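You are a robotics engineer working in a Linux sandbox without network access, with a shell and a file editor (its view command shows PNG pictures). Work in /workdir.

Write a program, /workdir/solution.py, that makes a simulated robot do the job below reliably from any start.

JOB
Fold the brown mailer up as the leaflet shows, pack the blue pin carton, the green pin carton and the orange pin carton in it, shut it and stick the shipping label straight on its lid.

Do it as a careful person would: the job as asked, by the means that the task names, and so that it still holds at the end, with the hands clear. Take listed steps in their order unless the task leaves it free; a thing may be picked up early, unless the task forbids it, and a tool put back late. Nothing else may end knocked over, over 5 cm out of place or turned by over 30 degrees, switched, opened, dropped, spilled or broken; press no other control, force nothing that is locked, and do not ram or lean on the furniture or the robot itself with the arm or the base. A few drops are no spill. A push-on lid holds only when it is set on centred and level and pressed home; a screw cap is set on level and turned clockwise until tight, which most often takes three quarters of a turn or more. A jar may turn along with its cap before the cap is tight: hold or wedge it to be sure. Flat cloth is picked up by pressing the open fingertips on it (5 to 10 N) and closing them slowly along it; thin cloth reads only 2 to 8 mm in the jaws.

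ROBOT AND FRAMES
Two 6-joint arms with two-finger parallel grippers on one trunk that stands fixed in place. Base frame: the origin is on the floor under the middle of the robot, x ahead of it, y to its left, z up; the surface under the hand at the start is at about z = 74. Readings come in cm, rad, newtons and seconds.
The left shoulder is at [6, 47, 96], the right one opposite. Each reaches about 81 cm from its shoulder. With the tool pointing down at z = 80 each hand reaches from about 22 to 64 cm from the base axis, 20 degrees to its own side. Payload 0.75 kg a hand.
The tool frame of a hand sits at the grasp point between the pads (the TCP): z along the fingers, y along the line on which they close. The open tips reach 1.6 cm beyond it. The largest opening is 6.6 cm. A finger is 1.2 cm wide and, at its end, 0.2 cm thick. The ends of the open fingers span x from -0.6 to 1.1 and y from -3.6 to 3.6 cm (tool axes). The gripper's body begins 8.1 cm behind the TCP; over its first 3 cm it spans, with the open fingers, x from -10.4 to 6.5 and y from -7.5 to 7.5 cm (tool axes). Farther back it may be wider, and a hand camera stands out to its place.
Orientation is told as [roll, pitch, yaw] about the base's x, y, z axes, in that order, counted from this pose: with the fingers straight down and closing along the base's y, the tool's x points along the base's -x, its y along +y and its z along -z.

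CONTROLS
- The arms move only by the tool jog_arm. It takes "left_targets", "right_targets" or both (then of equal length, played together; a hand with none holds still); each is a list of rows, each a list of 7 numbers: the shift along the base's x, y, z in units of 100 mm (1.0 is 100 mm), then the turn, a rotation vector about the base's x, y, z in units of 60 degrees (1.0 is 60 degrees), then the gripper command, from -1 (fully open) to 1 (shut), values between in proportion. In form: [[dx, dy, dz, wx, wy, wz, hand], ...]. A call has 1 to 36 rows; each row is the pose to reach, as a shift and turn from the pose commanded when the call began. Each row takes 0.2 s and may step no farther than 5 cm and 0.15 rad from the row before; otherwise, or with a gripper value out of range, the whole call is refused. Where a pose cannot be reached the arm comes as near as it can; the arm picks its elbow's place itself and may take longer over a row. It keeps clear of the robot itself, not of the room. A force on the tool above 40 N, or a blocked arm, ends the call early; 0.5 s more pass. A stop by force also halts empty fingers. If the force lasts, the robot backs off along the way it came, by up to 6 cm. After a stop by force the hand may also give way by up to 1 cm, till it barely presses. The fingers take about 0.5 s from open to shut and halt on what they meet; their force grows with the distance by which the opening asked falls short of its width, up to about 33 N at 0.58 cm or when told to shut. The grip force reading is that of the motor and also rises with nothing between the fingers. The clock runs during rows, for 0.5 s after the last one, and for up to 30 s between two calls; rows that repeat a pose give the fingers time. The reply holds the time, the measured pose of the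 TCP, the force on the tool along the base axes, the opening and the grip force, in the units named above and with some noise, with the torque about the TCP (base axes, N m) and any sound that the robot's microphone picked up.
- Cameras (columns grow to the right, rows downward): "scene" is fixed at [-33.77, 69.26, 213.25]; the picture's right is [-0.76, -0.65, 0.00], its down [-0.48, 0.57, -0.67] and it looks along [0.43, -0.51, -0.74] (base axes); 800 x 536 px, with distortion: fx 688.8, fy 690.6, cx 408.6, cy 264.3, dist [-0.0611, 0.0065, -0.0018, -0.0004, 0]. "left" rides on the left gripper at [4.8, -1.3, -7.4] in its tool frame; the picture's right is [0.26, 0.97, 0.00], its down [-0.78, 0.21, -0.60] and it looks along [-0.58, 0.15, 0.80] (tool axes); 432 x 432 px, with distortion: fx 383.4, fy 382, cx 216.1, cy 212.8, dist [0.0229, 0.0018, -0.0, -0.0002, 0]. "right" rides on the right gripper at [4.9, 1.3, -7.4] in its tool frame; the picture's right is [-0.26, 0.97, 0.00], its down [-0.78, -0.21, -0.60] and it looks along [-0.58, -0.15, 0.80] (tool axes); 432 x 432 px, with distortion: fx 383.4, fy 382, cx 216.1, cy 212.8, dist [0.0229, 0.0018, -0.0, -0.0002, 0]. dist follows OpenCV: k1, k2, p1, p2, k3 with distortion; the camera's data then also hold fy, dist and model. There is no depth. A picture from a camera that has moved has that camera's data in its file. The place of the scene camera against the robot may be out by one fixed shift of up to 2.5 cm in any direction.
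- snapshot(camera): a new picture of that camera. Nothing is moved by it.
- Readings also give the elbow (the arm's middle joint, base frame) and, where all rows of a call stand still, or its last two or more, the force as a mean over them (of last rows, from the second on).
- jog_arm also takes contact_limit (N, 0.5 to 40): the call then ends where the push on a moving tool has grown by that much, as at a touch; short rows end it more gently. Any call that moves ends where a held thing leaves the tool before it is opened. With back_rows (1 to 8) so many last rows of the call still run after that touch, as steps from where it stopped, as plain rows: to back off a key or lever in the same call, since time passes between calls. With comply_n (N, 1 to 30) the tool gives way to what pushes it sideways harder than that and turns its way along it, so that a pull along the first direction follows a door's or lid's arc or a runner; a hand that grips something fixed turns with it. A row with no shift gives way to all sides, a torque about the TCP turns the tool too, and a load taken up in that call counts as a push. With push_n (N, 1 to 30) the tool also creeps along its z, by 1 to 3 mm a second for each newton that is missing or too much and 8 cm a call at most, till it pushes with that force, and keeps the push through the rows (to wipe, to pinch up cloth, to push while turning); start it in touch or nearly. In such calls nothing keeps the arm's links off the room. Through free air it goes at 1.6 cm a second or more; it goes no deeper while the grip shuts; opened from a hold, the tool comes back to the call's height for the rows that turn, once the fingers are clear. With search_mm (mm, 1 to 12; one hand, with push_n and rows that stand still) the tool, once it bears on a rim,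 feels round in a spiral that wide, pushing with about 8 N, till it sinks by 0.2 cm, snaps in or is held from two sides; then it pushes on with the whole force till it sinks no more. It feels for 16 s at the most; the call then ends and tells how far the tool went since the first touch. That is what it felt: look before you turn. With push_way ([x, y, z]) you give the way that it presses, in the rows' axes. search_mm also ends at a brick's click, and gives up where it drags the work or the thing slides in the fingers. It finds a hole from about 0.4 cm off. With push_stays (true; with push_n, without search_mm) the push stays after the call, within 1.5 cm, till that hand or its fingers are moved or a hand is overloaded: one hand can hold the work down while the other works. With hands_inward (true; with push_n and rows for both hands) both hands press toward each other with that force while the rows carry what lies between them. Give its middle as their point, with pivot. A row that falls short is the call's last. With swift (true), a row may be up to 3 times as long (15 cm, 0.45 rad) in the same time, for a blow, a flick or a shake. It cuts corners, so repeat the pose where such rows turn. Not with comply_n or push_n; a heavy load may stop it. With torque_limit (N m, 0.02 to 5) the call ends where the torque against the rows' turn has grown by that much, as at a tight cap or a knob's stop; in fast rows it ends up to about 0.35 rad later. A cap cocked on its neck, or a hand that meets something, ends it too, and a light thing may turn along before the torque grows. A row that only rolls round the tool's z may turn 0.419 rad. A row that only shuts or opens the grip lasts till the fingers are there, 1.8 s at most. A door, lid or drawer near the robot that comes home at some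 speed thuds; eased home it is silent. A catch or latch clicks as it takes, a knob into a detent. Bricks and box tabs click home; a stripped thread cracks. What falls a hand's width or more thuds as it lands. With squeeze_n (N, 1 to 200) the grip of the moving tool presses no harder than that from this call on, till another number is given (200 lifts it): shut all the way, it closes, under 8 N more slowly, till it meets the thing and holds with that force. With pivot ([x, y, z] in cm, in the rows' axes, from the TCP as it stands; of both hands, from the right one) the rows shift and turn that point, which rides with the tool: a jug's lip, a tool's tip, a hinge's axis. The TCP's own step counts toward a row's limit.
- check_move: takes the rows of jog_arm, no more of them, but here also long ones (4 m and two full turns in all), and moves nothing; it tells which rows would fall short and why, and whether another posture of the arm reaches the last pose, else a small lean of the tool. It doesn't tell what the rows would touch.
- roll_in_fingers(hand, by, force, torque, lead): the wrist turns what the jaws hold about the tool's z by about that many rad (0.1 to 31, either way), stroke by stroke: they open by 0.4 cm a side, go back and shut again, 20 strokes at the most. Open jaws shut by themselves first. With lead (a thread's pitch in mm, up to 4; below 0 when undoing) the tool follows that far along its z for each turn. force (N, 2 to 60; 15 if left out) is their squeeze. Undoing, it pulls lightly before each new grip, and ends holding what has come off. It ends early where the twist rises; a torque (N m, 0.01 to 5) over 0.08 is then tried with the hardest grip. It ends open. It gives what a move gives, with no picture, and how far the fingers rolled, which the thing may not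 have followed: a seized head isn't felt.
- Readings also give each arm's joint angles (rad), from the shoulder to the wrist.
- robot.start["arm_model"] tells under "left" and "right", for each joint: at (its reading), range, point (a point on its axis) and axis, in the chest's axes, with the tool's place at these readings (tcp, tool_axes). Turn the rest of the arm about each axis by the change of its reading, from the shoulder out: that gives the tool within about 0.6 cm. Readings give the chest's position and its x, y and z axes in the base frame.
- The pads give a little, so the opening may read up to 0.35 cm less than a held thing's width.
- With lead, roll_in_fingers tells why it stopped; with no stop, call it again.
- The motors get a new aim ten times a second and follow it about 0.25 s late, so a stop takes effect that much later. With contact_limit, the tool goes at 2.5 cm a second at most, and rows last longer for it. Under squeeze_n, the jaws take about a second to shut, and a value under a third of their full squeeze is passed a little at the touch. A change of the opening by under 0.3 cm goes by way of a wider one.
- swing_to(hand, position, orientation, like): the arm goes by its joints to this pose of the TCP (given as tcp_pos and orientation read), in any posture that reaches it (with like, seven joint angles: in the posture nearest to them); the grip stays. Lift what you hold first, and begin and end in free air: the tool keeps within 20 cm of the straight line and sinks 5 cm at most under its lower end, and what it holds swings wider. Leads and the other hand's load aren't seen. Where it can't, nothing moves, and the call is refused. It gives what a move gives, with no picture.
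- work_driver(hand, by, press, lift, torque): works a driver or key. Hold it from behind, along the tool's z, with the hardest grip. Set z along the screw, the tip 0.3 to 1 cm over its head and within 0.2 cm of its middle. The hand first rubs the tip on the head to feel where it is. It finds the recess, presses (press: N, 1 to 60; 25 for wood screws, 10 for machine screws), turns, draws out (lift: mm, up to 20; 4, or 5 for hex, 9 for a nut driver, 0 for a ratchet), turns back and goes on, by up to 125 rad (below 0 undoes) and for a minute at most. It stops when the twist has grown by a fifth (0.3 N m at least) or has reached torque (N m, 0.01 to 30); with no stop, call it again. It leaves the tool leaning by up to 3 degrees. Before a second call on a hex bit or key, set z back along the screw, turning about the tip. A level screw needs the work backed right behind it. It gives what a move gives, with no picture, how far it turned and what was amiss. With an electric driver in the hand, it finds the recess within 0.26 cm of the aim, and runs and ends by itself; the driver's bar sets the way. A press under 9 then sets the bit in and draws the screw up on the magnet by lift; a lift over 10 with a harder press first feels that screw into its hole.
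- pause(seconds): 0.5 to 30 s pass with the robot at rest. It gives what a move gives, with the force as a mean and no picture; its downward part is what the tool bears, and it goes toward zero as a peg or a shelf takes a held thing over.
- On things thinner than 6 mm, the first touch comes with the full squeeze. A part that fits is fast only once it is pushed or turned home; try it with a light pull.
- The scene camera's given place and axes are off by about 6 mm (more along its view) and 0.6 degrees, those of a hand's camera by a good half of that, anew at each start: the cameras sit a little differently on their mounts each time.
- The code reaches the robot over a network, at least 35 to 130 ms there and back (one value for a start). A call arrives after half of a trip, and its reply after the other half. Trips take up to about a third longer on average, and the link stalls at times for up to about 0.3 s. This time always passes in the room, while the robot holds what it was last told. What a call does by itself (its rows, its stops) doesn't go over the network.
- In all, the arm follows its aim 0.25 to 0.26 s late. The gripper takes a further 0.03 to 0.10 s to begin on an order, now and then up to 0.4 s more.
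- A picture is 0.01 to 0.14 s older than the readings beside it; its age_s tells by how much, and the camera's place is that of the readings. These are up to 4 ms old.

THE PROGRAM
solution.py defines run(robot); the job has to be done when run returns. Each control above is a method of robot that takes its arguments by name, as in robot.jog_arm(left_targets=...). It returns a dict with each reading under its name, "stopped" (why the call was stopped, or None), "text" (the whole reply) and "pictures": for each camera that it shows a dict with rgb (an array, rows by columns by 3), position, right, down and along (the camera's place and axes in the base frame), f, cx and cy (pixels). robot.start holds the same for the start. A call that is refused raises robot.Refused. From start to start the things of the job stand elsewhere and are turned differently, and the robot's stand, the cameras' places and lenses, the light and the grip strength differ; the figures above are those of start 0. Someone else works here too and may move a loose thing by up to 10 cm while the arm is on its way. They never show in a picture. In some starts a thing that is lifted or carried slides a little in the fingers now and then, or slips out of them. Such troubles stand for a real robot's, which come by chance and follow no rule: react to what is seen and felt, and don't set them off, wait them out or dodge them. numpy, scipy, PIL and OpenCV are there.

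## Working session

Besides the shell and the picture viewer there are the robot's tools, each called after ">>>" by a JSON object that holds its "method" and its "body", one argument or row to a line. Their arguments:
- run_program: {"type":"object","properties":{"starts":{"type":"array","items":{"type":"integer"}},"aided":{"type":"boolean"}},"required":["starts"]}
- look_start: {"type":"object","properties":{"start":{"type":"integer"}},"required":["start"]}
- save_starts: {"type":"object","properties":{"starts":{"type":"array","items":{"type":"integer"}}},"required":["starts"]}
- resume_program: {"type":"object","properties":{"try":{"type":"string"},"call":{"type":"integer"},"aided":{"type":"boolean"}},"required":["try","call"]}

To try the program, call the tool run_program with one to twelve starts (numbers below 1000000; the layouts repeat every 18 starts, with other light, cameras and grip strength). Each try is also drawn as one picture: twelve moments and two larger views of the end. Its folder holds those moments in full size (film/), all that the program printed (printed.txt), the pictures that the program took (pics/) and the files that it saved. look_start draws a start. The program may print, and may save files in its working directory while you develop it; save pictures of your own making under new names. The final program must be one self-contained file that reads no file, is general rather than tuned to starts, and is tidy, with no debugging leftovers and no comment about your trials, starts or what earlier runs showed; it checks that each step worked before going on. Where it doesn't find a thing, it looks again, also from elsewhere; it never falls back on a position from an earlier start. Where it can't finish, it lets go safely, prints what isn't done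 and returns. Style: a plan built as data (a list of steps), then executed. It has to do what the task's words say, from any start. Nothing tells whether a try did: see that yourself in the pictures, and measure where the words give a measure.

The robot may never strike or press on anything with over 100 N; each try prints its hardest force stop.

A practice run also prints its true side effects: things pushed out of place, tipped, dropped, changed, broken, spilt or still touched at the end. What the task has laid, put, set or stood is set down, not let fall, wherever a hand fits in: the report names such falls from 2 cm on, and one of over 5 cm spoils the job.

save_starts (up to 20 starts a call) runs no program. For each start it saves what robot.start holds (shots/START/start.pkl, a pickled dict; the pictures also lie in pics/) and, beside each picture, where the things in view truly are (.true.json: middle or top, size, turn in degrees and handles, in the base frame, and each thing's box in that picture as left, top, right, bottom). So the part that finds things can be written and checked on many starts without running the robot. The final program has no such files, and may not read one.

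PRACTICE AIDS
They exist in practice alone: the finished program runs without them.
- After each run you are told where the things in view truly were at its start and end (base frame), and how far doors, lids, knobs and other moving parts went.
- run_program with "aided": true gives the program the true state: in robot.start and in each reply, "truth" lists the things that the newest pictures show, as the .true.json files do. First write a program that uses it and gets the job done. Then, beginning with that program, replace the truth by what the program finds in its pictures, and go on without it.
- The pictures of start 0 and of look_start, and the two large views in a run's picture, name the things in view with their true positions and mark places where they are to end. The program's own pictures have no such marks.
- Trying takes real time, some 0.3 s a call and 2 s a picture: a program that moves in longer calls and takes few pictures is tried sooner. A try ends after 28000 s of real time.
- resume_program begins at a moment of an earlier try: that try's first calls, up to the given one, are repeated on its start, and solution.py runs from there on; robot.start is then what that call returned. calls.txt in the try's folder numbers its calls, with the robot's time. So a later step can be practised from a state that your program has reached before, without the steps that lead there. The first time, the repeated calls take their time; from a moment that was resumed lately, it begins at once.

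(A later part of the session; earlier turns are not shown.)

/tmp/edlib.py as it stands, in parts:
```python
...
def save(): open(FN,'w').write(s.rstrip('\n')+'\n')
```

>>> {"method": "run_program", "body": {
  "starts": [92,94,96,98,99,101,103,104,105,113],
  "aided": false
}}

```text
start 92: the program ran to its end; ended at 696 s after 398 calls; force stops 0; side effects: none; picture: runs/114_start92/film.png
truly, at the start (base frame, cm): brown mailer middle [32.5, 13.6, 74.1], turned -110.0 degrees; blue pin carton middle [45.3, 55.8, 74.8], turned 16.0 degrees; brown mailer inside top [32.9, 13.4, 74.3], turned -110.0 degrees; green pin carton middle [51.7, 34.1, 74.8], turned -104.0 degrees; orange pin carton middle [26.7, 43.2, 74.8], turned 39.0 degrees; brown mailer right outer wall middle [27.5, 0.0, 74.1], turned to -0.0 degrees (shut 90.0, open 0.0); brown mailer right wall top middle [26.2, -3.8, 74.1], turned to 0.0 degrees (shut 90.0, open 0.0); brown mailer right back ear middle [36.6, -1.8, 74.1], turned to 0.0 degrees (shut 90.0, open 0.0); brown mailer right inner wall middle [24.8, -7.5, 74.1], turned to 0.0 degrees (shut 90.0, open 0.0); brown mailer back wall middle [41.3, 10.4, 74.1], turned to -0.0 degrees (shut 90.0, open 0.0); brown mailer front wall middle [23.8, 16.8, 74.1], turned to -0.0 degrees (shut 90.0, open 0.0); brown mailer right lid wing middle [45.5, -4.4, 74.1], turned to 0.0 degrees (shut 90.0, open 0.0); brown mailer left inner wall middle [40.2, 34.6, 74.1], turned to 0.0 degrees (shut 90.0, open 0.0); brown mailer left wall top middle [38.8, 30.9, 74.1], turned to 0.0 degrees (shut 90.0, open 0.0); brown mailer lid middle [49.8, 7.3, 74.1], turned to -0.0 degrees (shut 90.0, open 0.0); brown mailer left front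 ear middle [28.4, 29.0, 74.1], turned to -0.0 degrees (shut 90.0, open 0.0)
truly, at the end (base frame, cm): shipping label middle [39.9, 1.4, 81.4], turned -92.0 degrees; brown mailer left wall top middle [40.3, 12.0, 81.5], turned to 78.8 degrees (shut 90.0, open 0.0); brown mailer left front ear middle [36.7, 12.3, 77.9], turned to 89.6 degrees (shut 90.0, open 0.0); brown mailer right wall top middle [38.9, -8.9, 81.5], turned to 79.6 degrees (shut 90.0, open 0.0); brown mailer left outer wall middle [40.3, 12.4, 77.8], turned to 89.7 degrees (shut 90.0, open 0.0); brown mailer left inner wall middle [40.2, 11.7, 78.0], turned to 100.5 degrees (shut 90.0, open 0.0); brown mailer left lid wing middle [40.4, 10.9, 78.5], turned to 95.9 degrees (shut 90.0, open 0.0); brown mailer right front ear middle [35.3, -8.7, 77.9], turned to 89.8 degrees (shut 90.0, open 0.0); brown mailer right outer wall middle [38.8, -9.3, 77.8], turned to 89.7 degrees (shut 90.0, open 0.0); brown mailer right inner wall middle [38.9, -8.6, 78.0], turned to 99.7 degrees (shut 90.0, open 0.0); brown mailer lid middle [39.6, 1.6, 81.2], turned to 91.4 degrees (shut 90.0, open 0.0); label feeder middle [51.9, -31.0, 77.7], turned -67.0 degrees; brown mailer front wall middle [33.5, 2.0, 77.7], turned to 82.8 degrees (shut 90.0, open 0.0); brown mailer tuck flap middle [34.2, 1.9, 77.7], turned to 88.1 degrees (shut 90.0, open 0.0); brown mailer back wall middle [45.1, 1.2, 77.8], turned to 91.0 degrees (shut 90.0, open 0.0)
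truly, parts that move: brown mailer right outer wall turns from 90 (shut) to 0 (open) degrees: -0 at the start, -1.4 to 90.4 on the way, 89.7 at the end; brown mailer right wall top turns from 90 (shut) to 0 (open) degrees: 0 at the start, -3.5 to 90.1 on the way, 79.6 at the end; brown mailer right back ear turns from 90 (shut) to 0 (open) degrees: 0 at the start, -58.1 to 161.1 on the way, 89.5 at the end; brown mailer right inner wall turns from 90 (shut) to 0 (open) degrees: 0 at the start, 0 to 137.5 on the way, 99.7 at the end; brown mailer back wall turns from 90 (shut) to 0 (open) degrees: -0 at the start, -0 to 156.8 on the way, 91 at the end; brown mailer front wall turns from 90 (shut) to 0 (open) degrees: -0 at the start, -0.3 to 100.4 on the way, 82.8 at the end; brown mailer right lid wing turns from 90 (shut) to 0 (open) degrees: 0 at the start, -4 to 172 on the way, 96.5 at the end; brown mailer left inner wall turns from 90 (shut) to 0 (open) degrees: 0 at the start, 0 to 139.2 on the way, 100.5 at the end
pack carton: the carton is not in the hand
pack carton: the carton is not in the hand
The mailer is folded, packed, shut and labelled.

start 94: the program ran to its end; ended at 617 s after 356 calls; force stops 0; side effects: none; picture: runs/114_start94/film.png
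truly, at the start (base frame, cm): brown mailer middle [34.8, -12.6, 74.1], turned -123.0 degrees; blue pin carton middle [26.9, 18.6, 74.8], turned 12.0 degrees; brown mailer inside top [35.1, -12.8, 74.3], turned -123.0 degrees; green pin carton middle [45.5, 21.8, 74.8], turned 12.0 degrees; orange pin carton middle [37.5, 40.9, 74.8], turned -131.0 degrees; shipping label middle [50.0, -43.7, 81.5], turned -75.0 degrees; brown mailer front wall middle [27.0, -7.6, 74.1], turned to -0.0 degrees (shut 90.0, open 0.0); brown mailer back wall middle [42.6, -17.7, 74.1], turned to -0.0 degrees (shut 90.0, open 0.0); brown mailer right outer wall middle [26.9, -24.8, 74.1], turned to -0.0 degrees (shut 90.0, open 0.0); brown mailer left outer wall middle [42.7, -0.4, 74.1], turned to -0.0 degrees (shut 90.0, open 0.0); brown mailer left front ear middle [34.2, 3.3, 74.1], turned to -0.0 degrees (shut 90.0, open 0.0); brown mailer right back ear middle [35.4, -28.5, 74.1], turned to 0.0 degrees (shut 90.0, open 0.0); brown mailer left back ear middle [49.6, -6.6, 74.1], turned to 0.0 degrees (shut 90.0, open 0.0); brown mailer left wall top middle [44.8, 2.9, 74.1], turned to 0.0 degrees (shut 90.0, open 0.0); brown mailer lid middle [50.3, -22.6, 74.1], turned to -0.0 degrees (shut 90.0, open 0.0); brown mailer left inner wall middle [47.0, 6.2, 74.1], turned to 0.0 degrees (shut 90.0, open 0.0)
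truly, at the end (base frame, cm): shipping label middle [40.1, 1.8, 81.4], turned -93.0 degrees; brown mailer left wall top middle [40.8, 12.6, 81.5], turned to 79.5 degrees (shut 90.0, open 0.0); brown mailer left front ear middle [37.3, 12.9, 77.9], turned to 89.6 degrees (shut 90.0, open 0.0); brown mailer right wall top middle [39.2, -8.4, 81.5], turned to 79.6 degrees (shut 90.0, open 0.0); brown mailer left outer wall middle [40.9, 12.9, 77.8], turned to 89.7 degrees (shut 90.0, open 0.0); brown mailer left inner wall middle [40.8, 12.2, 78.0], turned to 99.8 degrees (shut 90.0, open 0.0); brown mailer left lid wing middle [41.0, 11.5, 78.5], turned to 96.1 degrees (shut 90.0, open 0.0); brown mailer right front ear middle [35.6, -8.1, 77.9], turned to 89.6 degrees (shut 90.0, open 0.0); brown mailer right outer wall middle [39.2, -8.7, 77.8], turned to 89.7 degrees (shut 90.0, open 0.0); brown mailer right inner wall middle [39.2, -8.0, 78.0], turned to 99.8 degrees (shut 90.0, open 0.0); brown mailer lid middle [40.0, 2.1, 81.2], turned to 91.4 degrees (shut 90.0, open 0.0); brown mailer front wall middle [33.9, 2.6, 77.7], turned to 82.9 degrees (shut 90.0, open 0.0); brown mailer tuck flap middle [34.6, 2.5, 77.7], turned to 88.1 degrees (shut 90.0, open 0.0); brown mailer back wall middle [45.6, 1.7, 77.8], turned to 91.0 degrees (shut 90.0, open 0.0); label feeder middle [52.5, -43.0, 77.7], turned -75.0 degrees
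truly, parts that move: brown mailer front wall turns from 90 (shut) to 0 (open) degrees: -0 at the start, -0.2 to 102.1 on the way, 82.9 at the end; brown mailer back wall turns from 90 (shut) to 0 (open) degrees: -0 at the start, -0 to 157.6 on the way, 91 at the end; brown mailer right outer wall turns from 90 (shut) to 0 (open) degrees: -0 at the start, -1.7 to 90.4 on the way, 89.7 at the end; brown mailer left outer wall turns from 90 (shut) to 0 (open) degrees: -0 at the start, -0.9 to 90.4 on the way, 89.7 at the end; brown mailer left front ear turns from 90 (shut) to 0 (open) degrees: -0 at the start, -0 to 155 on the way, 89.6 at the end; brown mailer right back ear turns from 90 (shut) to 0 (open) degrees: 0 at the start, -59.8 to 159 on the way, 89.5 at the end; brown mailer left back ear turns from 90 (shut) to 0 (open) degrees: 0 at the start, -59.8 to 161 on the way, 89.5 at the end; brown mailer left wall top turns from 90 (shut) to 0 (open) degrees: 0 at the start, -3.7 to 90.8 on the way, 79.5 at the end
The mailer is folded, packed, shut and labelled.

start 96: the program ran to its end; ended at 671 s after 397 calls; force stops 0; side effects: none; picture: runs/114_start96/film.png
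truly, at the start (base frame, cm): brown mailer middle [34.8, -8.6, 74.1], turned -70.0 degrees; blue pin carton middle [42.3, 25.1, 74.8], turned -2.0 degrees; brown mailer inside top [35.2, -8.4, 74.3], turned -70.0 degrees; green pin carton middle [42.3, 31.6, 74.8], turned 8.0 degrees; orange pin carton middle [46.3, 43.7, 74.8], turned -103.0 degrees; shipping label middle [49.2, -41.2, 81.5], turned -60.0 degrees; brown mailer left inner wall middle [27.3, 12.5, 74.1], turned to 0.0 degrees (shut 90.0, open 0.0); brown mailer left wall top middle [28.6, 8.8, 74.1], turned to 0.0 degrees (shut 90.0, open 0.0); brown mailer front wall middle [26.1, -11.7, 74.1], turned to -0.0 degrees (shut 90.0, open 0.0); brown mailer left outer wall middle [30.0, 5.1, 74.1], turned to -0.0 degrees (shut 90.0, open 0.0); brown mailer left front ear middle [21.8, 0.6, 74.1], turned to -0.0 degrees (shut 90.0, open 0.0); brown mailer left back ear middle [39.1, 6.8, 74.1], turned to 0.0 degrees (shut 90.0, open 0.0); brown mailer back wall middle [43.6, -5.5, 74.1], turned to -0.0 degrees (shut 90.0, open 0.0); brown mailer left lid wing middle [48.0, 9.3, 74.1], turned to 0.0 degrees (shut 90.0, open 0.0); brown mailer right front ear middle [30.6, -23.9, 74.1], turned to -0.0 degrees (shut 90.0, open 0.0); brown mailer right outer wall middle [39.7, -22.2, 74.1], turned to -0.0 degrees (shut 90.0, open 0.0)
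truly, at the end (base frame, cm): shipping label middle [40.1, 1.9, 81.4], turned -90.0 degrees; brown mailer left wall top middle [39.8, 12.6, 81.5], turned to 80.9 degrees (shut 90.0, open 0.0); brown mailer left front ear middle [36.2, 12.6, 77.9], turned to 89.9 degrees (shut 90.0, open 0.0); brown mailer right wall top middle [39.6, -8.4, 81.5], turned to 80.8 degrees (shut 90.0, open 0.0); brown mailer left outer wall middle [39.8, 12.9, 77.8], turned to 89.7 degrees (shut 90.0, open 0.0); brown mailer left inner wall middle [39.8, 12.2, 78.0], turned to 98.5 degrees (shut 90.0, open 0.0); brown mailer left lid wing middle [40.0, 11.5, 78.5], turned to 95.9 degrees (shut 90.0, open 0.0); brown mailer right front ear middle [36.1, -8.4, 77.9], turned to 89.9 degrees (shut 90.0, open 0.0); brown mailer right outer wall middle [39.6, -8.8, 77.8], turned to 89.7 degrees (shut 90.0, open 0.0); brown mailer right inner wall middle [39.7, -8.1, 78.0], turned to 98.6 degrees (shut 90.0, open 0.0); brown mailer lid middle [39.8, 2.1, 81.2], turned to 91.4 degrees (shut 90.0, open 0.0); brown mailer front wall middle [33.6, 2.1, 77.7], turned to 82.9 degrees (shut 90.0, open 0.0); brown mailer tuck flap middle [34.3, 2.1, 77.7], turned to 88.1 degrees (shut 90.0, open 0.0); label feeder middle [51.4, -39.9, 77.7], turned -60.0 degrees; brown mailer back wall middle [45.3, 2.0, 77.8], turned to 91.0 degrees (shut 90.0, open 0.0)
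truly, parts that move: brown mailer left inner wall turns from 90 (shut) to 0 (open) degrees: 0 at the start, 0 to 136.3 on the way, 98.5 at the end; brown mailer left wall top turns from 90 (shut) to 0 (open) degrees: 0 at the start, -3.7 to 91.4 on the way, 80.9 at the end; brown mailer front wall turns from 90 (shut) to 0 (open) degrees: -0 at the start, -0.6 to 102.2 on the way, 82.9 at the end; brown mailer left outer wall turns from 90 (shut) to 0 (open) degrees: -0 at the start, -1 to 90.4 on the way, 89.7 at the end; brown mailer left front ear turns from 90 (shut) to 0 (open) degrees: -0 at the start, -0 to 154 on the way, 89.9 at the end; brown mailer left back ear turns from 90 (shut) to 0 (open) degrees: 0 at the start, -57.8 to 166.2 on the way, 89.5 at the end; brown mailer back wall turns from 90 (shut) to 0 (open) degrees: -0 at the start, -0 to 156.9 on the way, 91 at the end; brown mailer left lid wing turns from 90 (shut) to 0 (open) degrees: 0 at the start, -6 to 172 on the way, 95.9 at the end
make room: the carton is not in the hand
The mailer is folded, packed, shut and labelled.

start 98: the program ran to its end; ended at 620 s after 354 calls; force stops 0; side effects: none; picture: runs/114_start98/film.png
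truly, at the start (base frame, cm): brown mailer middle [29.0, 0.3, 74.1], turned -60.0 degrees; blue pin carton middle [39.1, 30.6, 74.8], turned -14.0 degrees; brown mailer inside top [29.3, 0.5, 74.3], turned -60.0 degrees; green pin carton middle [41.3, 38.2, 74.8], turned 0.0 degrees; orange pin carton middle [25.7, 46.5, 74.8], turned 13.0 degrees; shipping label middle [34.5, -42.2, 81.5], turned -65.0 degrees; brown mailer front wall middle [21.0, -4.3, 74.1], turned to -0.0 degrees (shut 90.0, open 0.0); brown mailer back wall middle [37.0, 5.0, 74.1], turned to -0.0 degrees (shut 90.0, open 0.0); brown mailer right outer wall middle [36.3, -12.2, 74.1], turned to -0.0 degrees (shut 90.0, open 0.0); brown mailer right front ear middle [27.6, -15.5, 74.1], turned to -0.0 degrees (shut 90.0, open 0.0); brown mailer right back ear middle [43.4, -6.3, 74.1], turned to 0.0 degrees (shut 90.0, open 0.0); brown mailer left outer wall middle [21.7, 12.9, 74.1], turned to -0.0 degrees (shut 90.0, open 0.0); brown mailer right wall top middle [38.3, -15.7, 74.1], turned to 0.0 degrees (shut 90.0, open 0.0); brown mailer left back ear middle [30.4, 16.2, 74.1], turned to 0.0 degrees (shut 90.0, open 0.0); brown mailer lid middle [44.9, 9.6, 74.1], turned to -0.0 degrees (shut 90.0, open 0.0); brown mailer left wall top middle [19.7, 16.3, 74.1], turned to 0.0 degrees (shut 90.0, open 0.0)
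truly, at the end (base frame, cm): shipping label middle [39.5, 1.9, 81.4], turned -91.0 degrees; brown mailer left wall top middle [39.7, 12.7, 81.5], turned to 79.9 degrees (shut 90.0, open 0.0); brown mailer left front ear middle [36.1, 12.8, 77.9], turned to 89.5 degrees (shut 90.0, open 0.0); brown mailer right wall top middle [38.9, -8.4, 81.5], turned to 80.3 degrees (shut 90.0, open 0.0); brown mailer left outer wall middle [39.7, 13.0, 77.8], turned to 89.7 degrees (shut 90.0, open 0.0); brown mailer left inner wall middle [39.7, 12.3, 78.0], turned to 99.5 degrees (shut 90.0, open 0.0); brown mailer left lid wing middle [39.8, 11.5, 78.5], turned to 96.3 degrees (shut 90.0, open 0.0); label feeder middle [36.9, -41.0, 77.7], turned -65.0 degrees; brown mailer right front ear middle [35.4, -8.2, 77.9], turned to 89.7 degrees (shut 90.0, open 0.0); brown mailer right outer wall middle [38.9, -8.7, 77.8], turned to 89.7 degrees (shut 90.0, open 0.0); brown mailer right inner wall middle [38.9, -8.0, 78.0], turned to 99.0 degrees (shut 90.0, open 0.0); brown mailer right lid wing middle [39.2, -7.2, 78.5], turned to 97.0 degrees (shut 90.0, open 0.0); brown mailer lid middle [39.3, 2.1, 81.2], turned to 91.4 degrees (shut 90.0, open 0.0); brown mailer front wall middle [33.2, 2.4, 77.7], turned to 82.9 degrees (shut 90.0, open 0.0); brown mailer tuck flap middle [33.9, 2.3, 77.7], turned to 88.1 degrees (shut 90.0, open 0.0); brown mailer back wall middle [44.9, 1.9, 77.8], turned to 91.0 degrees (shut 90.0, open 0.0)
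truly, parts that move: brown mailer front wall turns from 90 (shut) to 0 (open) degrees: -0 at the start, -0.6 to 101.7 on the way, 82.9 at the end; brown mailer back wall turns from 90 (shut) to 0 (open) degrees: -0 at the start, -0 to 155.5 on the way, 91 at the end; brown mailer right outer wall turns from 90 (shut) to 0 (open) degrees: -0 at the start, -1.8 to 90.5 on the way, 89.7 at the end; brown mailer right front ear turns from 90 (shut) to 0 (open) degrees: -0 at the start, -0 to 157.4 on the way, 89.7 at the end; brown mailer right back ear turns from 90 (shut) to 0 (open) degrees: 0 at the start, -53.2 to 155.7 on the way, 89.5 at the end; brown mailer left outer wall turns from 90 (shut) to 0 (open) degrees: -0 at the start, -0.8 to 90.5 on the way, 89.7 at the end; brown mailer right wall top turns from 90 (shut) to 0 (open) degrees: 0 at the start, -3.6 to 90.7 on the way, 80.3 at the end; brown mailer left back ear turns from 90 (shut) to 0 (open) degrees: 0 at the start, -53.2 to 164.9 on the way, 89.5 at the end
The mailer is folded, packed, shut and labelled.

start 99: the program ran to its end; ended at 629 s after 356 calls; force stops 0; side effects: none; picture: runs/114_start99/film.png
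truly, at the start (base frame, cm): brown mailer middle [32.5, -5.7, 74.1], turned -102.0 degrees; blue pin carton middle [50.7, 23.2, 74.8], turned -35.0 degrees; brown mailer inside top [32.9, -5.8, 74.3], turned -102.0 degrees; green pin carton middle [41.7, 33.3, 74.8], turned 6.0 degrees; orange pin carton middle [31.9, 47.3, 74.8], turned 117.0 degrees; shipping label middle [37.0, -44.2, 81.5], turned -124.0 degrees; brown mailer left inner wall middle [37.1, 16.2, 74.1], turned to 0.0 degrees (shut 90.0, open 0.0); brown mailer back wall middle [41.6, -7.6, 74.1], turned to -0.0 degrees (shut 90.0, open 0.0); brown mailer left wall top middle [36.3, 12.4, 74.1], turned to 0.0 degrees (shut 90.0, open 0.0); brown mailer right outer wall middle [29.5, -19.9, 74.1], turned to -0.0 degrees (shut 90.0, open 0.0); brown mailer front wall middle [23.4, -3.8, 74.1], turned to -0.0 degrees (shut 90.0, open 0.0); brown mailer right back ear middle [38.7, -20.3, 74.1], turned to 0.0 degrees (shut 90.0, open 0.0); brown mailer left outer wall middle [35.5, 8.5, 74.1], turned to -0.0 degrees (shut 90.0, open 0.0); brown mailer right front ear middle [20.8, -16.5, 74.1], turned to -0.0 degrees (shut 90.0, open 0.0); brown mailer right wall top middle [28.6, -23.8, 74.1], turned to 0.0 degrees (shut 90.0, open 0.0); brown mailer left front ear middle [26.2, 8.9, 74.1], turned to -0.0 degrees (shut 90.0, open 0.0)
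truly, at the end (base frame, cm): shipping label middle [39.8, 1.0, 81.4], turned -96.0 degrees; brown mailer left wall top middle [40.7, 11.7, 81.5], turned to 81.8 degrees (shut 90.0, open 0.0); brown mailer left front ear middle [37.1, 12.0, 77.9], turned to 89.9 degrees (shut 90.0, open 0.0); brown mailer right wall top middle [38.4, -9.2, 81.5], turned to 81.8 degrees (shut 90.0, open 0.0); brown mailer left outer wall middle [40.7, 12.0, 77.8], turned to 89.7 degrees (shut 90.0, open 0.0); brown mailer right front ear middle [34.8, -8.8, 77.9], turned to 89.9 degrees (shut 90.0, open 0.0); brown mailer left inner wall middle [40.6, 11.3, 78.0], turned to 97.6 degrees (shut 90.0, open 0.0); brown mailer left lid wing middle [40.7, 10.5, 78.5], turned to 97.3 degrees (shut 90.0, open 0.0); brown mailer right outer wall middle [38.3, -9.6, 77.8], turned to 89.7 degrees (shut 90.0, open 0.0); brown mailer right inner wall middle [38.4, -8.9, 78.0], turned to 97.6 degrees (shut 90.0, open 0.0); label feeder middle [39.2, -45.6, 77.7], turned -125.0 degrees; brown mailer front wall middle [33.5, 1.9, 77.7], turned to 83.0 degrees (shut 90.0, open 0.0); brown mailer lid middle [39.5, 1.2, 81.2], turned to 91.4 degrees (shut 90.0, open 0.0); brown mailer tuck flap middle [34.2, 1.8, 77.7], turned to 88.1 degrees (shut 90.0, open 0.0); brown mailer back wall middle [45.1, 0.6, 77.8], turned to 91.0 degrees (shut 90.0, open 0.0)
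truly, parts that move: brown mailer left inner wall turns from 90 (shut) to 0 (open) degrees: 0 at the start, 0 to 136.7 on the way, 97.6 at the end; brown mailer back wall turns from 90 (shut) to 0 (open) degrees: -0 at the start, -0 to 154.9 on the way, 91 at the end; brown mailer left wall top turns from 90 (shut) to 0 (open) degrees: 0 at the start, -3.5 to 88.2 on the way, 81.8 at the end; brown mailer right outer wall turns from 90 (shut) to 0 (open) degrees: -0 at the start, -0.6 to 90.4 on the way, 89.7 at the end; brown mailer front wall turns from 90 (shut) to 0 (open) degrees: -0 at the start, -0 to 101.2 on the way, 83 at the end; brown mailer right back ear turns from 90 (shut) to 0 (open) degrees: 0 at the start, -51 to 157.7 on the way, 89.5 at the end; brown mailer left outer wall turns from 90 (shut) to 0 (open) degrees: -0 at the start, -3.7 to 90.4 on the way, 89.7 at the end; brown mailer right front ear turns from 90 (shut) to 0 (open) degrees: -0 at the start, -0 to 157.1 on the way, 89.9 at the end
The mailer is folded, packed, shut and labelled.

start 101: the program ran to its end; ended at 633 s after 353 calls; force stops 0; side effects: none; picture: runs/114_start101/film.png
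truly, at the start (base frame, cm): brown mailer middle [29.4, 0.6, 74.1], turned -99.0 degrees; blue pin carton middle [53.3, 25.0, 74.8], turned 15.0 degrees; brown mailer inside top [29.8, 0.6, 74.3], turned -99.0 degrees; green pin carton middle [39.0, 39.4, 74.8], turned 0.0 degrees; orange pin carton middle [39.3, 53.3, 74.8], turned 145.0 degrees; shipping label middle [43.8, -36.7, 81.5], turned -71.0 degrees; brown mailer front wall middle [20.3, 2.2, 74.1], turned to -0.0 degrees (shut 90.0, open 0.0); brown mailer left inner wall middle [33.1, 22.7, 74.1], turned to 0.0 degrees (shut 90.0, open 0.0); brown mailer back wall middle [38.6, -0.9, 74.1], turned to -0.0 degrees (shut 90.0, open 0.0); brown mailer right outer wall middle [27.1, -13.7, 74.1], turned to -0.0 degrees (shut 90.0, open 0.0); brown mailer right back ear middle [36.3, -13.7, 74.1], turned to 0.0 degrees (shut 90.0, open 0.0); brown mailer left wall top middle [32.5, 18.9, 74.1], turned to 0.0 degrees (shut 90.0, open 0.0); brown mailer right wall top middle [26.4, -17.6, 74.1], turned to 0.0 degrees (shut 90.0, open 0.0); brown mailer left outer wall middle [31.8, 14.9, 74.1], turned to -0.0 degrees (shut 90.0, open 0.0); brown mailer left front ear middle [22.5, 15.0, 74.1], turned to -0.0 degrees (shut 90.0, open 0.0); brown mailer left back ear middle [40.6, 12.0, 74.1], turned to 0.0 degrees (shut 90.0, open 0.0)
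truly, at the end (base frame, cm): shipping label middle [38.3, 2.2, 81.4], turned -91.0 degrees; brown mailer left wall top middle [38.9, 12.7, 81.5], turned to 80.5 degrees (shut 90.0, open 0.0); brown mailer left front ear middle [35.4, 12.9, 77.9], turned to 89.6 degrees (shut 90.0, open 0.0); brown mailer left outer wall middle [39.0, 13.1, 77.8], turned to 89.7 degrees (shut 90.0, open 0.0); brown mailer right wall top middle [37.9, -8.3, 81.5], turned to 80.4 degrees (shut 90.0, open 0.0); brown mailer left inner wall middle [38.9, 12.4, 78.0], turned to 98.8 degrees (shut 90.0, open 0.0); brown mailer left lid wing middle [39.1, 11.6, 78.5], turned to 97.5 degrees (shut 90.0, open 0.0); brown mailer right front ear middle [34.4, -8.1, 77.9], turned to 89.6 degrees (shut 90.0, open 0.0); brown mailer right outer wall middle [37.9, -8.6, 77.8], turned to 89.7 degrees (shut 90.0, open 0.0); brown mailer right inner wall middle [37.9, -7.9, 78.0], turned to 99.0 degrees (shut 90.0, open 0.0); label feeder middle [46.2, -35.8, 77.7], turned -71.0 degrees; brown mailer lid middle [38.5, 2.2, 81.2], turned to 91.4 degrees (shut 90.0, open 0.0); brown mailer front wall middle [32.3, 2.5, 77.7], turned to 83.0 degrees (shut 90.0, open 0.0); brown mailer tuck flap middle [33.0, 2.5, 77.7], turned to 88.1 degrees (shut 90.0, open 0.0); brown mailer back wall middle [44.0, 2.0, 77.8], turned to 91.0 degrees (shut 90.0, open 0.0)
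truly, parts that move: brown mailer front wall turns from 90 (shut) to 0 (open) degrees: -0 at the start, -0.7 to 102.1 on the way, 83 at the end; brown mailer left inner wall turns from 90 (shut) to 0 (open) degrees: 0 at the start, -0.1 to 137.4 on the way, 98.8 at the end; brown mailer back wall turns from 90 (shut) to 0 (open) degrees: -0 at the start, -0 to 159.2 on the way, 91 at the end; brown mailer right outer wall turns from 90 (shut) to 0 (open) degrees: -0 at the start, -1.9 to 90.4 on the way, 89.7 at the end; brown mailer right back ear turns from 90 (shut) to 0 (open) degrees: 0 at the start, -65.4 to 160.7 on the way, 89.5 at the end; brown mailer left wall top turns from 90 (shut) to 0 (open) degrees: 0 at the start, -3.6 to 88.9 on the way, 80.5 at the end; brown mailer right wall top turns from 90 (shut) to 0 (open) degrees: 0 at the start, -3.6 to 88.8 on the way, 80.4 at the end; brown mailer left outer wall turns from 90 (shut) to 0 (open) degrees: -0 at the start, -1.7 to 90.4 on the way, 89.7 at the end
make room: the carton is not in the hand
The mailer is folded, packed, shut and labelled.

start 103: the program ran to its end; ended at 627 s after 369 calls; force stops 0; side effects: none; picture: runs/114_start103/film.png
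truly, at the start (base frame, cm): brown mailer middle [28.0, 8.6, 74.1], turned -82.0 degrees; blue pin carton middle [50.4, 32.8, 74.8], turned -150.0 degrees; brown mailer inside top [28.4, 8.7, 74.3], turned -82.0 degrees; green pin carton middle [27.0, 43.8, 74.8], turned 9.0 degrees; orange pin carton middle [49.8, 48.2, 74.8], turned -15.0 degrees; shipping label middle [32.5, -36.3, 81.5], turned -60.0 degrees; brown mailer right outer wall middle [30.1, -5.7, 74.1], turned to -0.0 degrees (shut 90.0, open 0.0); brown mailer right front ear middle [20.8, -5.6, 74.1], turned to -0.0 degrees (shut 90.0, open 0.0); brown mailer right wall top middle [30.7, -9.7, 74.1], turned to 0.0 degrees (shut 90.0, open 0.0); brown mailer right back ear middle [39.0, -3.0, 74.1], turned to 0.0 degrees (shut 90.0, open 0.0); brown mailer front wall middle [18.9, 7.3, 74.1], turned to -0.0 degrees (shut 90.0, open 0.0); brown mailer back wall middle [37.3, 9.9, 74.1], turned to -0.0 degrees (shut 90.0, open 0.0); brown mailer right inner wall middle [31.2, -13.6, 74.1], turned to 0.0 degrees (shut 90.0, open 0.0); brown mailer right lid wing middle [48.0, -1.1, 74.1], turned to 0.0 degrees (shut 90.0, open 0.0); brown mailer left inner wall middle [24.9, 30.8, 74.1], turned to 0.0 degrees (shut 90.0, open 0.0); brown mailer lid middle [46.3, 11.2, 74.1], turned to -0.0 degrees (shut 90.0, open 0.0)
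truly, at the end (base frame, cm): shipping label middle [38.0, 2.0, 81.4], turned -90.0 degrees; brown mailer left wall top middle [37.7, 12.7, 81.5], turned to 79.6 degrees (shut 90.0, open 0.0); label feeder middle [34.8, -35.0, 77.7], turned -60.0 degrees; brown mailer left front ear middle [34.2, 12.6, 77.9], turned to 89.8 degrees (shut 90.0, open 0.0); brown mailer right wall top middle [38.0, -8.3, 81.5], turned to 79.9 degrees (shut 90.0, open 0.0); brown mailer left outer wall middle [37.7, 13.0, 77.8], turned to 89.7 degrees (shut 90.0, open 0.0); brown mailer left inner wall middle [37.7, 12.3, 78.0], turned to 99.8 degrees (shut 90.0, open 0.0); brown mailer left lid wing middle [37.9, 11.6, 78.5], turned to 95.5 degrees (shut 90.0, open 0.0); brown mailer right front ear middle [34.4, -8.4, 77.9], turned to 89.8 degrees (shut 90.0, open 0.0); brown mailer right outer wall middle [38.0, -8.7, 77.8], turned to 89.7 degrees (shut 90.0, open 0.0); brown mailer right inner wall middle [38.0, -8.0, 78.0], turned to 99.4 degrees (shut 90.0, open 0.0); brown mailer lid middle [37.9, 2.2, 81.2], turned to 91.4 degrees (shut 90.0, open 0.0); brown mailer front wall middle [31.8, 2.1, 77.7], turned to 82.8 degrees (shut 90.0, open 0.0); brown mailer tuck flap middle [32.5, 2.1, 77.7], turned to 88.1 degrees (shut 90.0, open 0.0); brown mailer back wall middle [43.4, 2.2, 77.8], turned to 91.0 degrees (shut 90.0, open 0.0)
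truly, parts that move: brown mailer right outer wall turns from 90 (shut) to 0 (open) degrees: -0 at the start, -0.6 to 90.4 on the way, 89.7 at the end; brown mailer right front ear turns from 90 (shut) to 0 (open) degrees: -0 at the start, -0 to 157.5 on the way, 89.8 at the end; brown mailer right wall top turns from 90 (shut) to 0 (open) degrees: 0 at the start, -3.6 to 90.6 on the way, 79.9 at the end; brown mailer right back ear turns from 90 (shut) to 0 (open) degrees: 0 at the start, -49.4 to 160.3 on the way, 89.5 at the end; brown mailer front wall turns from 90 (shut) to 0 (open) degrees: -0 at the start, -0.3 to 99.4 on the way, 82.8 at the end; brown mailer back wall turns from 90 (shut) to 0 (open) degrees: -0 at the start, -0 to 154.3 on the way, 91 at the end; brown mailer right inner wall turns from 90 (shut) to 0 (open) degrees: 0 at the start, 0 to 132.6 on the way, 99.4 at the end; brown mailer right lid wing turns from 90 (shut) to 0 (open) degrees: 0 at the start, -4.7 to 172 on the way, 95.9 at the end
pack carton: the carton is not in the hand
The mailer is folded, packed, shut and labelled.

start 104: the program ran to its end; ended at 628 s after 354 calls; force stops 0; side effects: none; picture: runs/114_start104/film.png
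truly, at the start (base frame, cm): brown mailer middle [31.5, -7.7, 74.1], turned -93.0 degrees; blue pin carton middle [52.9, 21.5, 74.8], turned 41.0 degrees; brown mailer inside top [31.9, -7.7, 74.3], turned -93.0 degrees; green pin carton middle [35.3, 27.9, 74.8], turned 5.0 degrees; orange pin carton middle [33.8, 42.5, 74.8], turned -49.0 degrees; shipping label middle [54.0, -44.8, 81.5], turned -108.0 degrees; brown mailer front wall middle [22.2, -7.2, 74.1], turned to -0.0 degrees (shut 90.0, open 0.0); brown mailer back wall middle [40.8, -8.1, 74.1], turned to -0.0 degrees (shut 90.0, open 0.0); brown mailer left front ear middle [23.0, 5.8, 74.1], turned to -0.0 degrees (shut 90.0, open 0.0); brown mailer right front ear middle [21.6, -20.2, 74.1], turned to -0.0 degrees (shut 90.0, open 0.0); brown mailer left outer wall middle [32.2, 6.8, 74.1], turned to -0.0 degrees (shut 90.0, open 0.0); brown mailer left inner wall middle [32.6, 14.7, 74.1], turned to 0.0 degrees (shut 90.0, open 0.0); brown mailer right outer wall middle [30.7, -22.1, 74.1], turned to -0.0 degrees (shut 90.0, open 0.0); brown mailer left wall top middle [32.4, 10.8, 74.1], turned to 0.0 degrees (shut 90.0, open 0.0); brown mailer left back ear middle [41.3, 4.9, 74.1], turned to 0.0 degrees (shut 90.0, open 0.0); brown mailer right back ear middle [39.9, -21.1, 74.1], turned to 0.0 degrees (shut 90.0, open 0.0)
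truly, at the end (base frame, cm): shipping label middle [39.0, 1.4, 81.4], turned -93.0 degrees; brown mailer left wall top middle [39.6, 12.0, 81.5], turned to 81.0 degrees (shut 90.0, open 0.0); brown mailer right wall top middle [38.2, -9.0, 81.5], turned to 81.0 degrees (shut 90.0, open 0.0); brown mailer left front ear middle [36.0, 12.2, 77.9], turned to 89.6 degrees (shut 90.0, open 0.0); brown mailer left outer wall middle [39.6, 12.3, 77.8], turned to 89.7 degrees (shut 90.0, open 0.0); brown mailer right front ear middle [34.6, -8.8, 77.9], turned to 89.6 degrees (shut 90.0, open 0.0); brown mailer left inner wall middle [39.6, 11.6, 78.0], turned to 98.3 degrees (shut 90.0, open 0.0); brown mailer left lid wing middle [39.7, 10.8, 78.5], turned to 96.2 degrees (shut 90.0, open 0.0); brown mailer right outer wall middle [38.2, -9.4, 77.8], turned to 89.7 degrees (shut 90.0, open 0.0); brown mailer right inner wall middle [38.2, -8.7, 78.0], turned to 98.4 degrees (shut 90.0, open 0.0); brown mailer lid middle [38.9, 1.5, 81.2], turned to 91.4 degrees (shut 90.0, open 0.0); brown mailer front wall middle [32.8, 1.9, 77.7], turned to 83.0 degrees (shut 90.0, open 0.0); brown mailer tuck flap middle [33.5, 1.8, 77.7], turned to 88.1 degrees (shut 90.0, open 0.0); brown mailer back wall middle [44.5, 1.1, 77.8], turned to 91.0 degrees (shut 90.0, open 0.0); label feeder middle [56.5, -45.6, 77.7], turned -108.0 degrees
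truly, parts that move: brown mailer front wall turns from 90 (shut) to 0 (open) degrees: -0 at the start, -0 to 101.9 on the way, 83 at the end; brown mailer back wall turns from 90 (shut) to 0 (open) degrees: -0 at the start, -0 to 157.3 on the way, 91 at the end; brown mailer left front ear turns from 90 (shut) to 0 (open) degrees: -0 at the start, -0 to 157.9 on the way, 89.6 at the end; brown mailer right front ear turns from 90 (shut) to 0 (open) degrees: -0 at the start, -0 to 156.8 on the way, 89.6 at the end; brown mailer left outer wall turns from 90 (shut) to 0 (open) degrees: -0 at the start, -2.6 to 90.4 on the way, 89.7 at the end; brown mailer left inner wall turns from 90 (shut) to 0 (open) degrees: 0 at the start, 0 to 136.8 on the way, 98.3 at the end; brown mailer right outer wall turns from 90 (shut) to 0 (open) degrees: -0 at the start, -1.8 to 90.4 on the way, 89.7 at the end; brown mailer left wall top turns from 90 (shut) to 0 (open) degrees: 0 at the start, -3.6 to 91.6 on the way, 81 at the end
The mailer is folded, packed, shut and labelled.

start 105: the program ran to its end; ended at 637 s after 370 calls; force stops 0; side effects: none; picture: runs/114_start105/film.png
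truly, at the start (base frame, cm): brown mailer middle [35.0, -14.2, 74.1], turned -119.0 degrees; blue pin carton middle [50.6, 16.9, 74.8], turned -21.0 degrees; brown mailer inside top [35.4, -14.4, 74.3], turned -119.0 degrees; green pin carton middle [37.8, 30.5, 74.8], turned -2.0 degrees; orange pin carton middle [42.0, 37.0, 74.8], turned -170.0 degrees; shipping label middle [37.1, -48.0, 81.5], turned -118.0 degrees; brown mailer left inner wall middle [45.9, 5.4, 74.1], turned to 0.0 degrees (shut 90.0, open 0.0); brown mailer left front ear middle [33.4, 1.7, 74.1], turned to -0.0 degrees (shut 90.0, open 0.0); brown mailer left wall top middle [44.0, 2.0, 74.1], turned to 0.0 degrees (shut 90.0, open 0.0); brown mailer front wall middle [26.9, -9.7, 74.1], turned to -0.0 degrees (shut 90.0, open 0.0); brown mailer left outer wall middle [42.1, -1.5, 74.1], turned to -0.0 degrees (shut 90.0, open 0.0); brown mailer right front ear middle [20.7, -21.1, 74.1], turned to -0.0 degrees (shut 90.0, open 0.0); brown mailer right outer wall middle [27.9, -26.8, 74.1], turned to -0.0 degrees (shut 90.0, open 0.0); brown mailer back wall middle [43.1, -18.7, 74.1], turned to -0.0 degrees (shut 90.0, open 0.0); brown mailer right wall top middle [26.0, -30.3, 74.1], turned to 0.0 degrees (shut 90.0, open 0.0); brown mailer left back ear middle [49.4, -7.3, 74.1], turned to 0.0 degrees (shut 90.0, open 0.0)
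truly, at the end (base frame, cm): shipping label middle [39.2, 1.9, 81.4], turned -90.0 degrees; brown mailer left wall top middle [39.7, 12.5, 81.5], turned to 80.0 degrees (shut 90.0, open 0.0); brown mailer left front ear middle [36.2, 12.7, 77.9], turned to 89.7 degrees (shut 90.0, open 0.0); brown mailer right wall top middle [38.7, -8.5, 81.5], turned to 80.1 degrees (shut 90.0, open 0.0); brown mailer left outer wall middle [39.8, 12.8, 77.8], turned to 89.7 degrees (shut 90.0, open 0.0); brown mailer left inner wall middle [39.7, 12.1, 78.0], turned to 99.3 degrees (shut 90.0, open 0.0); brown mailer left lid wing middle [39.9, 11.4, 78.5], turned to 95.3 degrees (shut 90.0, open 0.0); brown mailer right front ear middle [35.1, -8.3, 77.9], turned to 89.8 degrees (shut 90.0, open 0.0); brown mailer right outer wall middle [38.7, -8.8, 77.8], turned to 89.7 degrees (shut 90.0, open 0.0); brown mailer right inner wall middle [38.7, -8.1, 78.0], turned to 99.3 degrees (shut 90.0, open 0.0); brown mailer lid middle [39.2, 2.0, 81.2], turned to 91.4 degrees (shut 90.0, open 0.0); brown mailer front wall middle [33.1, 2.3, 77.7], turned to 82.9 degrees (shut 90.0, open 0.0); brown mailer tuck flap middle [33.8, 2.3, 77.7], turned to 88.1 degrees (shut 90.0, open 0.0); label feeder middle [39.4, -49.3, 77.7], turned -118.0 degrees; brown mailer back wall middle [44.8, 1.7, 77.8], turned to 91.0 degrees (shut 90.0, open 0.0)
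truly, parts that move: brown mailer left inner wall turns from 90 (shut) to 0 (open) degrees: 0 at the start, -0.1 to 136.8 on the way, 99.3 at the end; brown mailer left front ear turns from 90 (shut) to 0 (open) degrees: -0 at the start, -0 to 155.7 on the way, 89.7 at the end; brown mailer left wall top turns from 90 (shut) to 0 (open) degrees: 0 at the start, -3.5 to 92.4 on the way, 80 at the end; brown mailer front wall turns from 90 (shut) to 0 (open) degrees: -0 at the start, -0.2 to 101.4 on the way, 82.9 at the end; brown mailer left outer wall turns from 90 (shut) to 0 (open) degrees: -0 at the start, -1.9 to 90.4 on the way, 89.7 at the end; brown mailer right front ear turns from 90 (shut) to 0 (open) degrees: -0 at the start, -0 to 158.3 on the way, 89.8 at the end; brown mailer right outer wall turns from 90 (shut) to 0 (open) degrees: -0 at the start, -2.1 to 90.4 on the way, 89.7 at the end; brown mailer back wall turns from 90 (shut) to 0 (open) degrees: -0 at the start, -0 to 160.4 on the way, 91 at the end
pack carton: the carton is not in the hand
The mailer is folded, packed, shut and labelled.

start 113: the program ran to its end; ended at 663 s after 388 calls; force stops 0; side effects: none; picture: runs/114_start113/film.png
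truly, at the start (base frame, cm): brown mailer middle [30.0, -4.6, 74.1], turned -74.0 degrees; blue pin carton middle [40.6, 30.5, 74.8], turned -8.0 degrees; brown mailer inside top [30.4, -4.5, 74.3], turned -74.0 degrees; green pin carton middle [33.8, 37.0, 74.8], turned 3.0 degrees; orange pin carton middle [42.5, 49.4, 74.8], turned -54.0 degrees; shipping label middle [45.7, -34.4, 81.5], turned -85.0 degrees; brown mailer left lid wing middle [44.4, 12.3, 74.1], turned to 0.0 degrees (shut 90.0, open 0.0); brown mailer front wall middle [21.1, -7.1, 74.1], turned to -0.0 degrees (shut 90.0, open 0.0); brown mailer back wall middle [39.0, -2.1, 74.1], turned to -0.0 degrees (shut 90.0, open 0.0); brown mailer left back ear middle [35.3, 10.4, 74.1], turned to 0.0 degrees (shut 90.0, open 0.0); brown mailer left outer wall middle [26.1, 9.4, 74.1], turned to -0.0 degrees (shut 90.0, open 0.0); brown mailer left front ear middle [17.7, 5.5, 74.1], turned to -0.0 degrees (shut 90.0, open 0.0); brown mailer right outer wall middle [33.9, -18.6, 74.1], turned to -0.0 degrees (shut 90.0, open 0.0); brown mailer left inner wall middle [24.0, 17.0, 74.1], turned to 0.0 degrees (shut 90.0, open 0.0); brown mailer right front ear middle [24.7, -19.6, 74.1], turned to -0.0 degrees (shut 90.0, open 0.0); brown mailer right back ear middle [42.3, -14.7, 74.1], turned to 0.0 degrees (shut 90.0, open 0.0)
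truly, at the end (base frame, cm): shipping label middle [39.2, 1.7, 81.4], turned -90.0 degrees; brown mailer left wall top middle [39.2, 12.5, 81.5], turned to 80.4 degrees (shut 90.0, open 0.0); brown mailer left front ear middle [35.7, 12.6, 77.9], turned to 89.6 degrees (shut 90.0, open 0.0); brown mailer left outer wall middle [39.3, 12.8, 77.8], turned to 89.7 degrees (shut 90.0, open 0.0); brown mailer right wall top middle [38.3, -8.5, 81.5], turned to 80.9 degrees (shut 90.0, open 0.0); brown mailer left inner wall middle [39.2, 12.1, 78.0], turned to 98.9 degrees (shut 90.0, open 0.0); brown mailer left lid wing middle [39.4, 11.3, 78.5], turned to 96.4 degrees (shut 90.0, open 0.0); brown mailer right front ear middle [34.7, -8.4, 77.9], turned to 89.7 degrees (shut 90.0, open 0.0); brown mailer right outer wall middle [38.3, -8.9, 77.8], turned to 89.7 degrees (shut 90.0, open 0.0); brown mailer right inner wall middle [38.3, -8.2, 78.0], turned to 98.4 degrees (shut 90.0, open 0.0); label feeder middle [48.3, -34.2, 77.7], turned -85.0 degrees; brown mailer lid middle [38.8, 2.0, 81.2], turned to 91.4 degrees (shut 90.0, open 0.0); brown mailer front wall middle [32.7, 2.2, 77.7], turned to 83.0 degrees (shut 90.0, open 0.0); brown mailer tuck flap middle [33.4, 2.2, 77.7], turned to 88.1 degrees (shut 90.0, open 0.0); brown mailer back wall middle [44.4, 1.7, 77.8], turned to 91.0 degrees (shut 90.0, open 0.0)
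truly, parts that move: brown mailer left lid wing turns from 90 (shut) to 0 (open) degrees: 0 at the start, -5.4 to 172 on the way, 96.4 at the end; brown mailer front wall turns from 90 (shut) to 0 (open) degrees: -0 at the start, -0 to 101.7 on the way, 83 at the end; brown mailer back wall turns from 90 (shut) to 0 (open) degrees: -0 at the start, -0 to 156.4 on the way, 91 at the end; brown mailer left back ear turns from 90 (shut) to 0 (open) degrees: 0 at the start, -56.6 to 166 on the way, 89.5 at the end; brown mailer left outer wall turns from 90 (shut) to 0 (open) degrees: -0 at the start, -0.1 to 90.5 on the way, 89.7 at the end; brown mailer left front ear turns from 90 (shut) to 0 (open) degrees: -0 at the start, -0 to 156 on the way, 89.6 at the end; brown mailer right outer wall turns from 90 (shut) to 0 (open) degrees: -0 at the start, -0.6 to 90.4 on the way, 89.7 at the end; brown mailer left inner wall turns from 90 (shut) to 0 (open) degrees: 0 at the start, 0 to 136.8 on the way, 98.9 at the end
start back: the back crease stands at 13 degrees
The mailer is folded, packed, shut and labelled.
```

```bash
cd /workdir; cmp solution.py dev/solution_v10.py && cmp solution.py runs/114_start92/solution.py && echo same; python3 -c "
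from PIL import Image, ImageDraw
import glob, numpy as np
ds=sorted(glob.glob('runs/114_start*'))
W=300
im=Image.new('RGB',(W*5,W*4))
for i,d in enumerate(ds):
    fs=sorted(glob.glob(d+'/pics/*_right.png'))
    n=lambda f:int(f.split('/')[-1][:3])
    def orange(f):
        a=np.asarray(Image.open(f).convert('RGB')).astype(float)+6
        return ((np.log(a[...,0]/a[...,2])>1.25)&(a[...,0]>110)).sum()
    late=fs[-12:]
    gaps=[n(b)-n(a) for a,b in zip(fs,fs[1:])]
    k=max(range(len(gaps)),key=lambda j:gaps[j])+1
    p=Image.open(fs[k]).convert('RGB').resize((W,W)); ImageDraw.Draw(p).text((4,4),d[9:]+' '+fs[k].split('/')[-1],fill=(255,255,0)); im.paste(p,((i%5)*W,(i//5)*2*W))
    q=Image.open(d+'/film.png').convert('RGB').crop((150,640,510,1000)).resize((W,W)); im.paste(q,((i%5)*W,(i//5)*2*W+W))
im.save('/tmp/end.png')
"
```

```text
same
```

View /tmp/end.png

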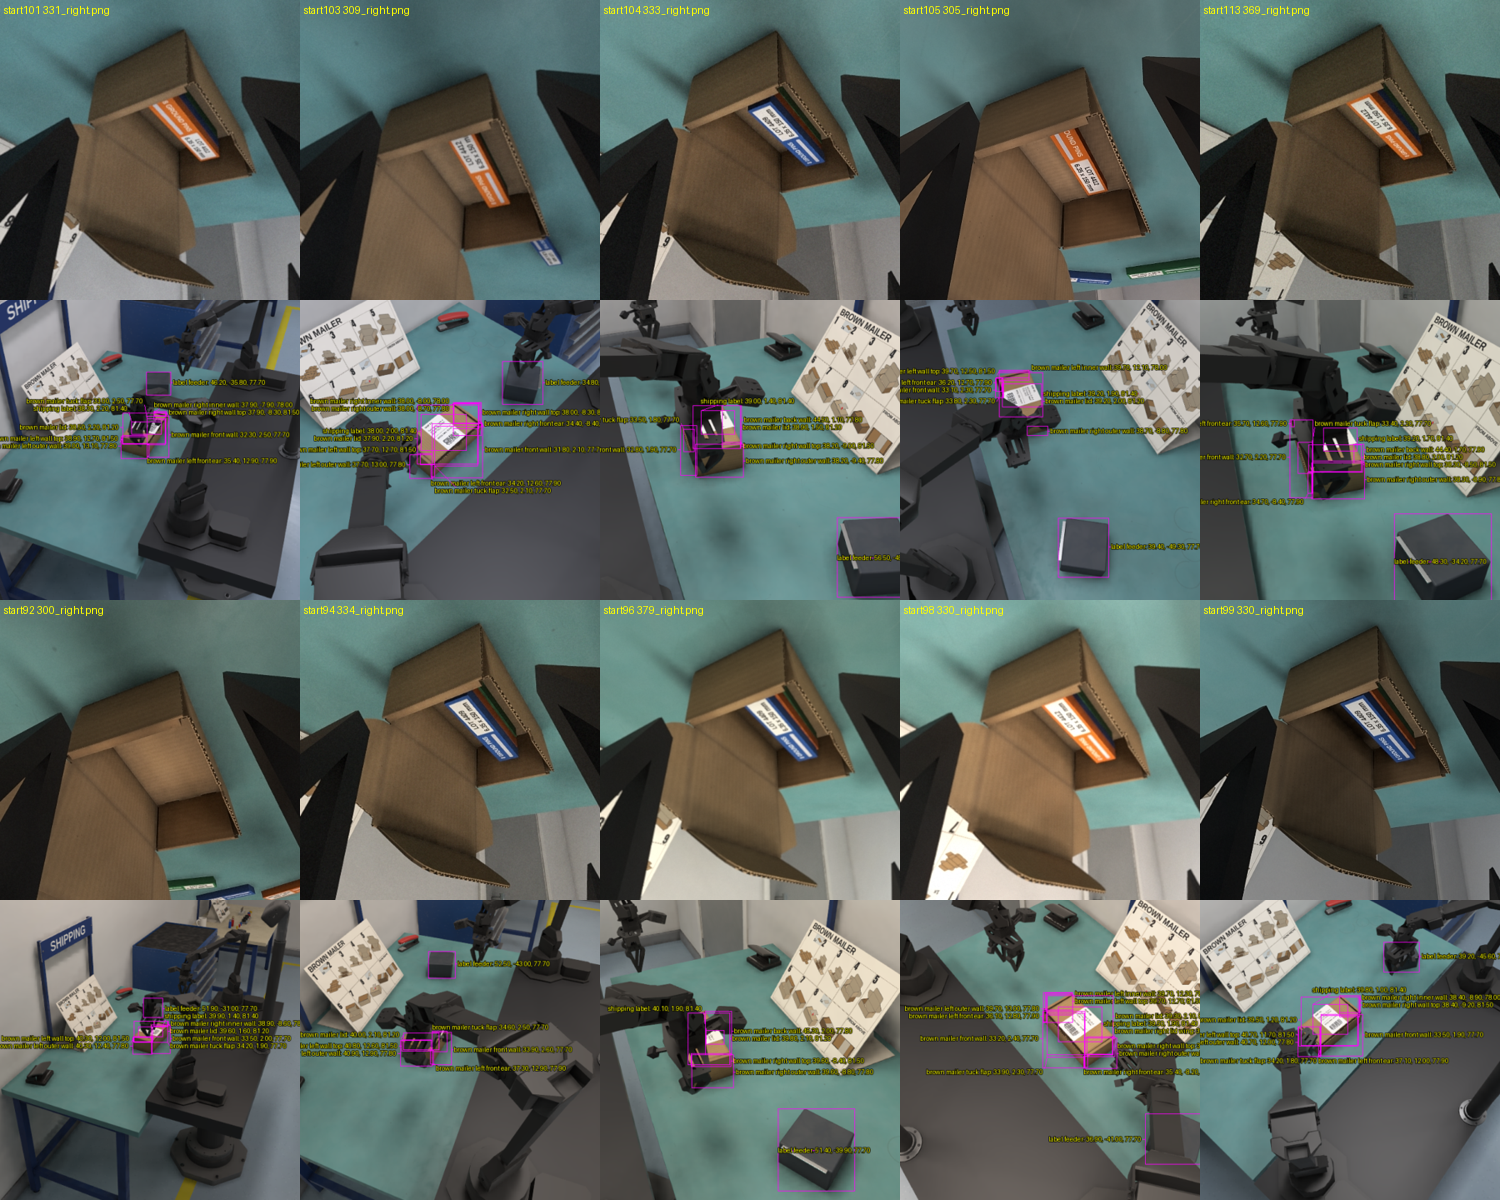

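```bash
cd /workdir; python3 -c "
from PIL import Image, ImageDraw
import glob
W=380
im=Image.new('RGB',(W*4,W*3))
for i,(s,k) in enumerate(((92,300),(103,309),(105,305))):
    fs=[f for f in sorted(glob.glob(f'runs/114_start{s}/pics/*_right.png')) if int(f.split('/')[-1][:3])>k][:4]
    for j,f in enumerate(fs):
        p=Image.open(f).convert('RGB').resize((W,W)); ImageDraw.Draw(p).text((4,4),f'{s} '+f.split('/')[-1],fill=(255,255,0)); im.paste(p,(j*W,i*W))
im.save('/tmp/end2.png')
"
```

```text
(no output)
```

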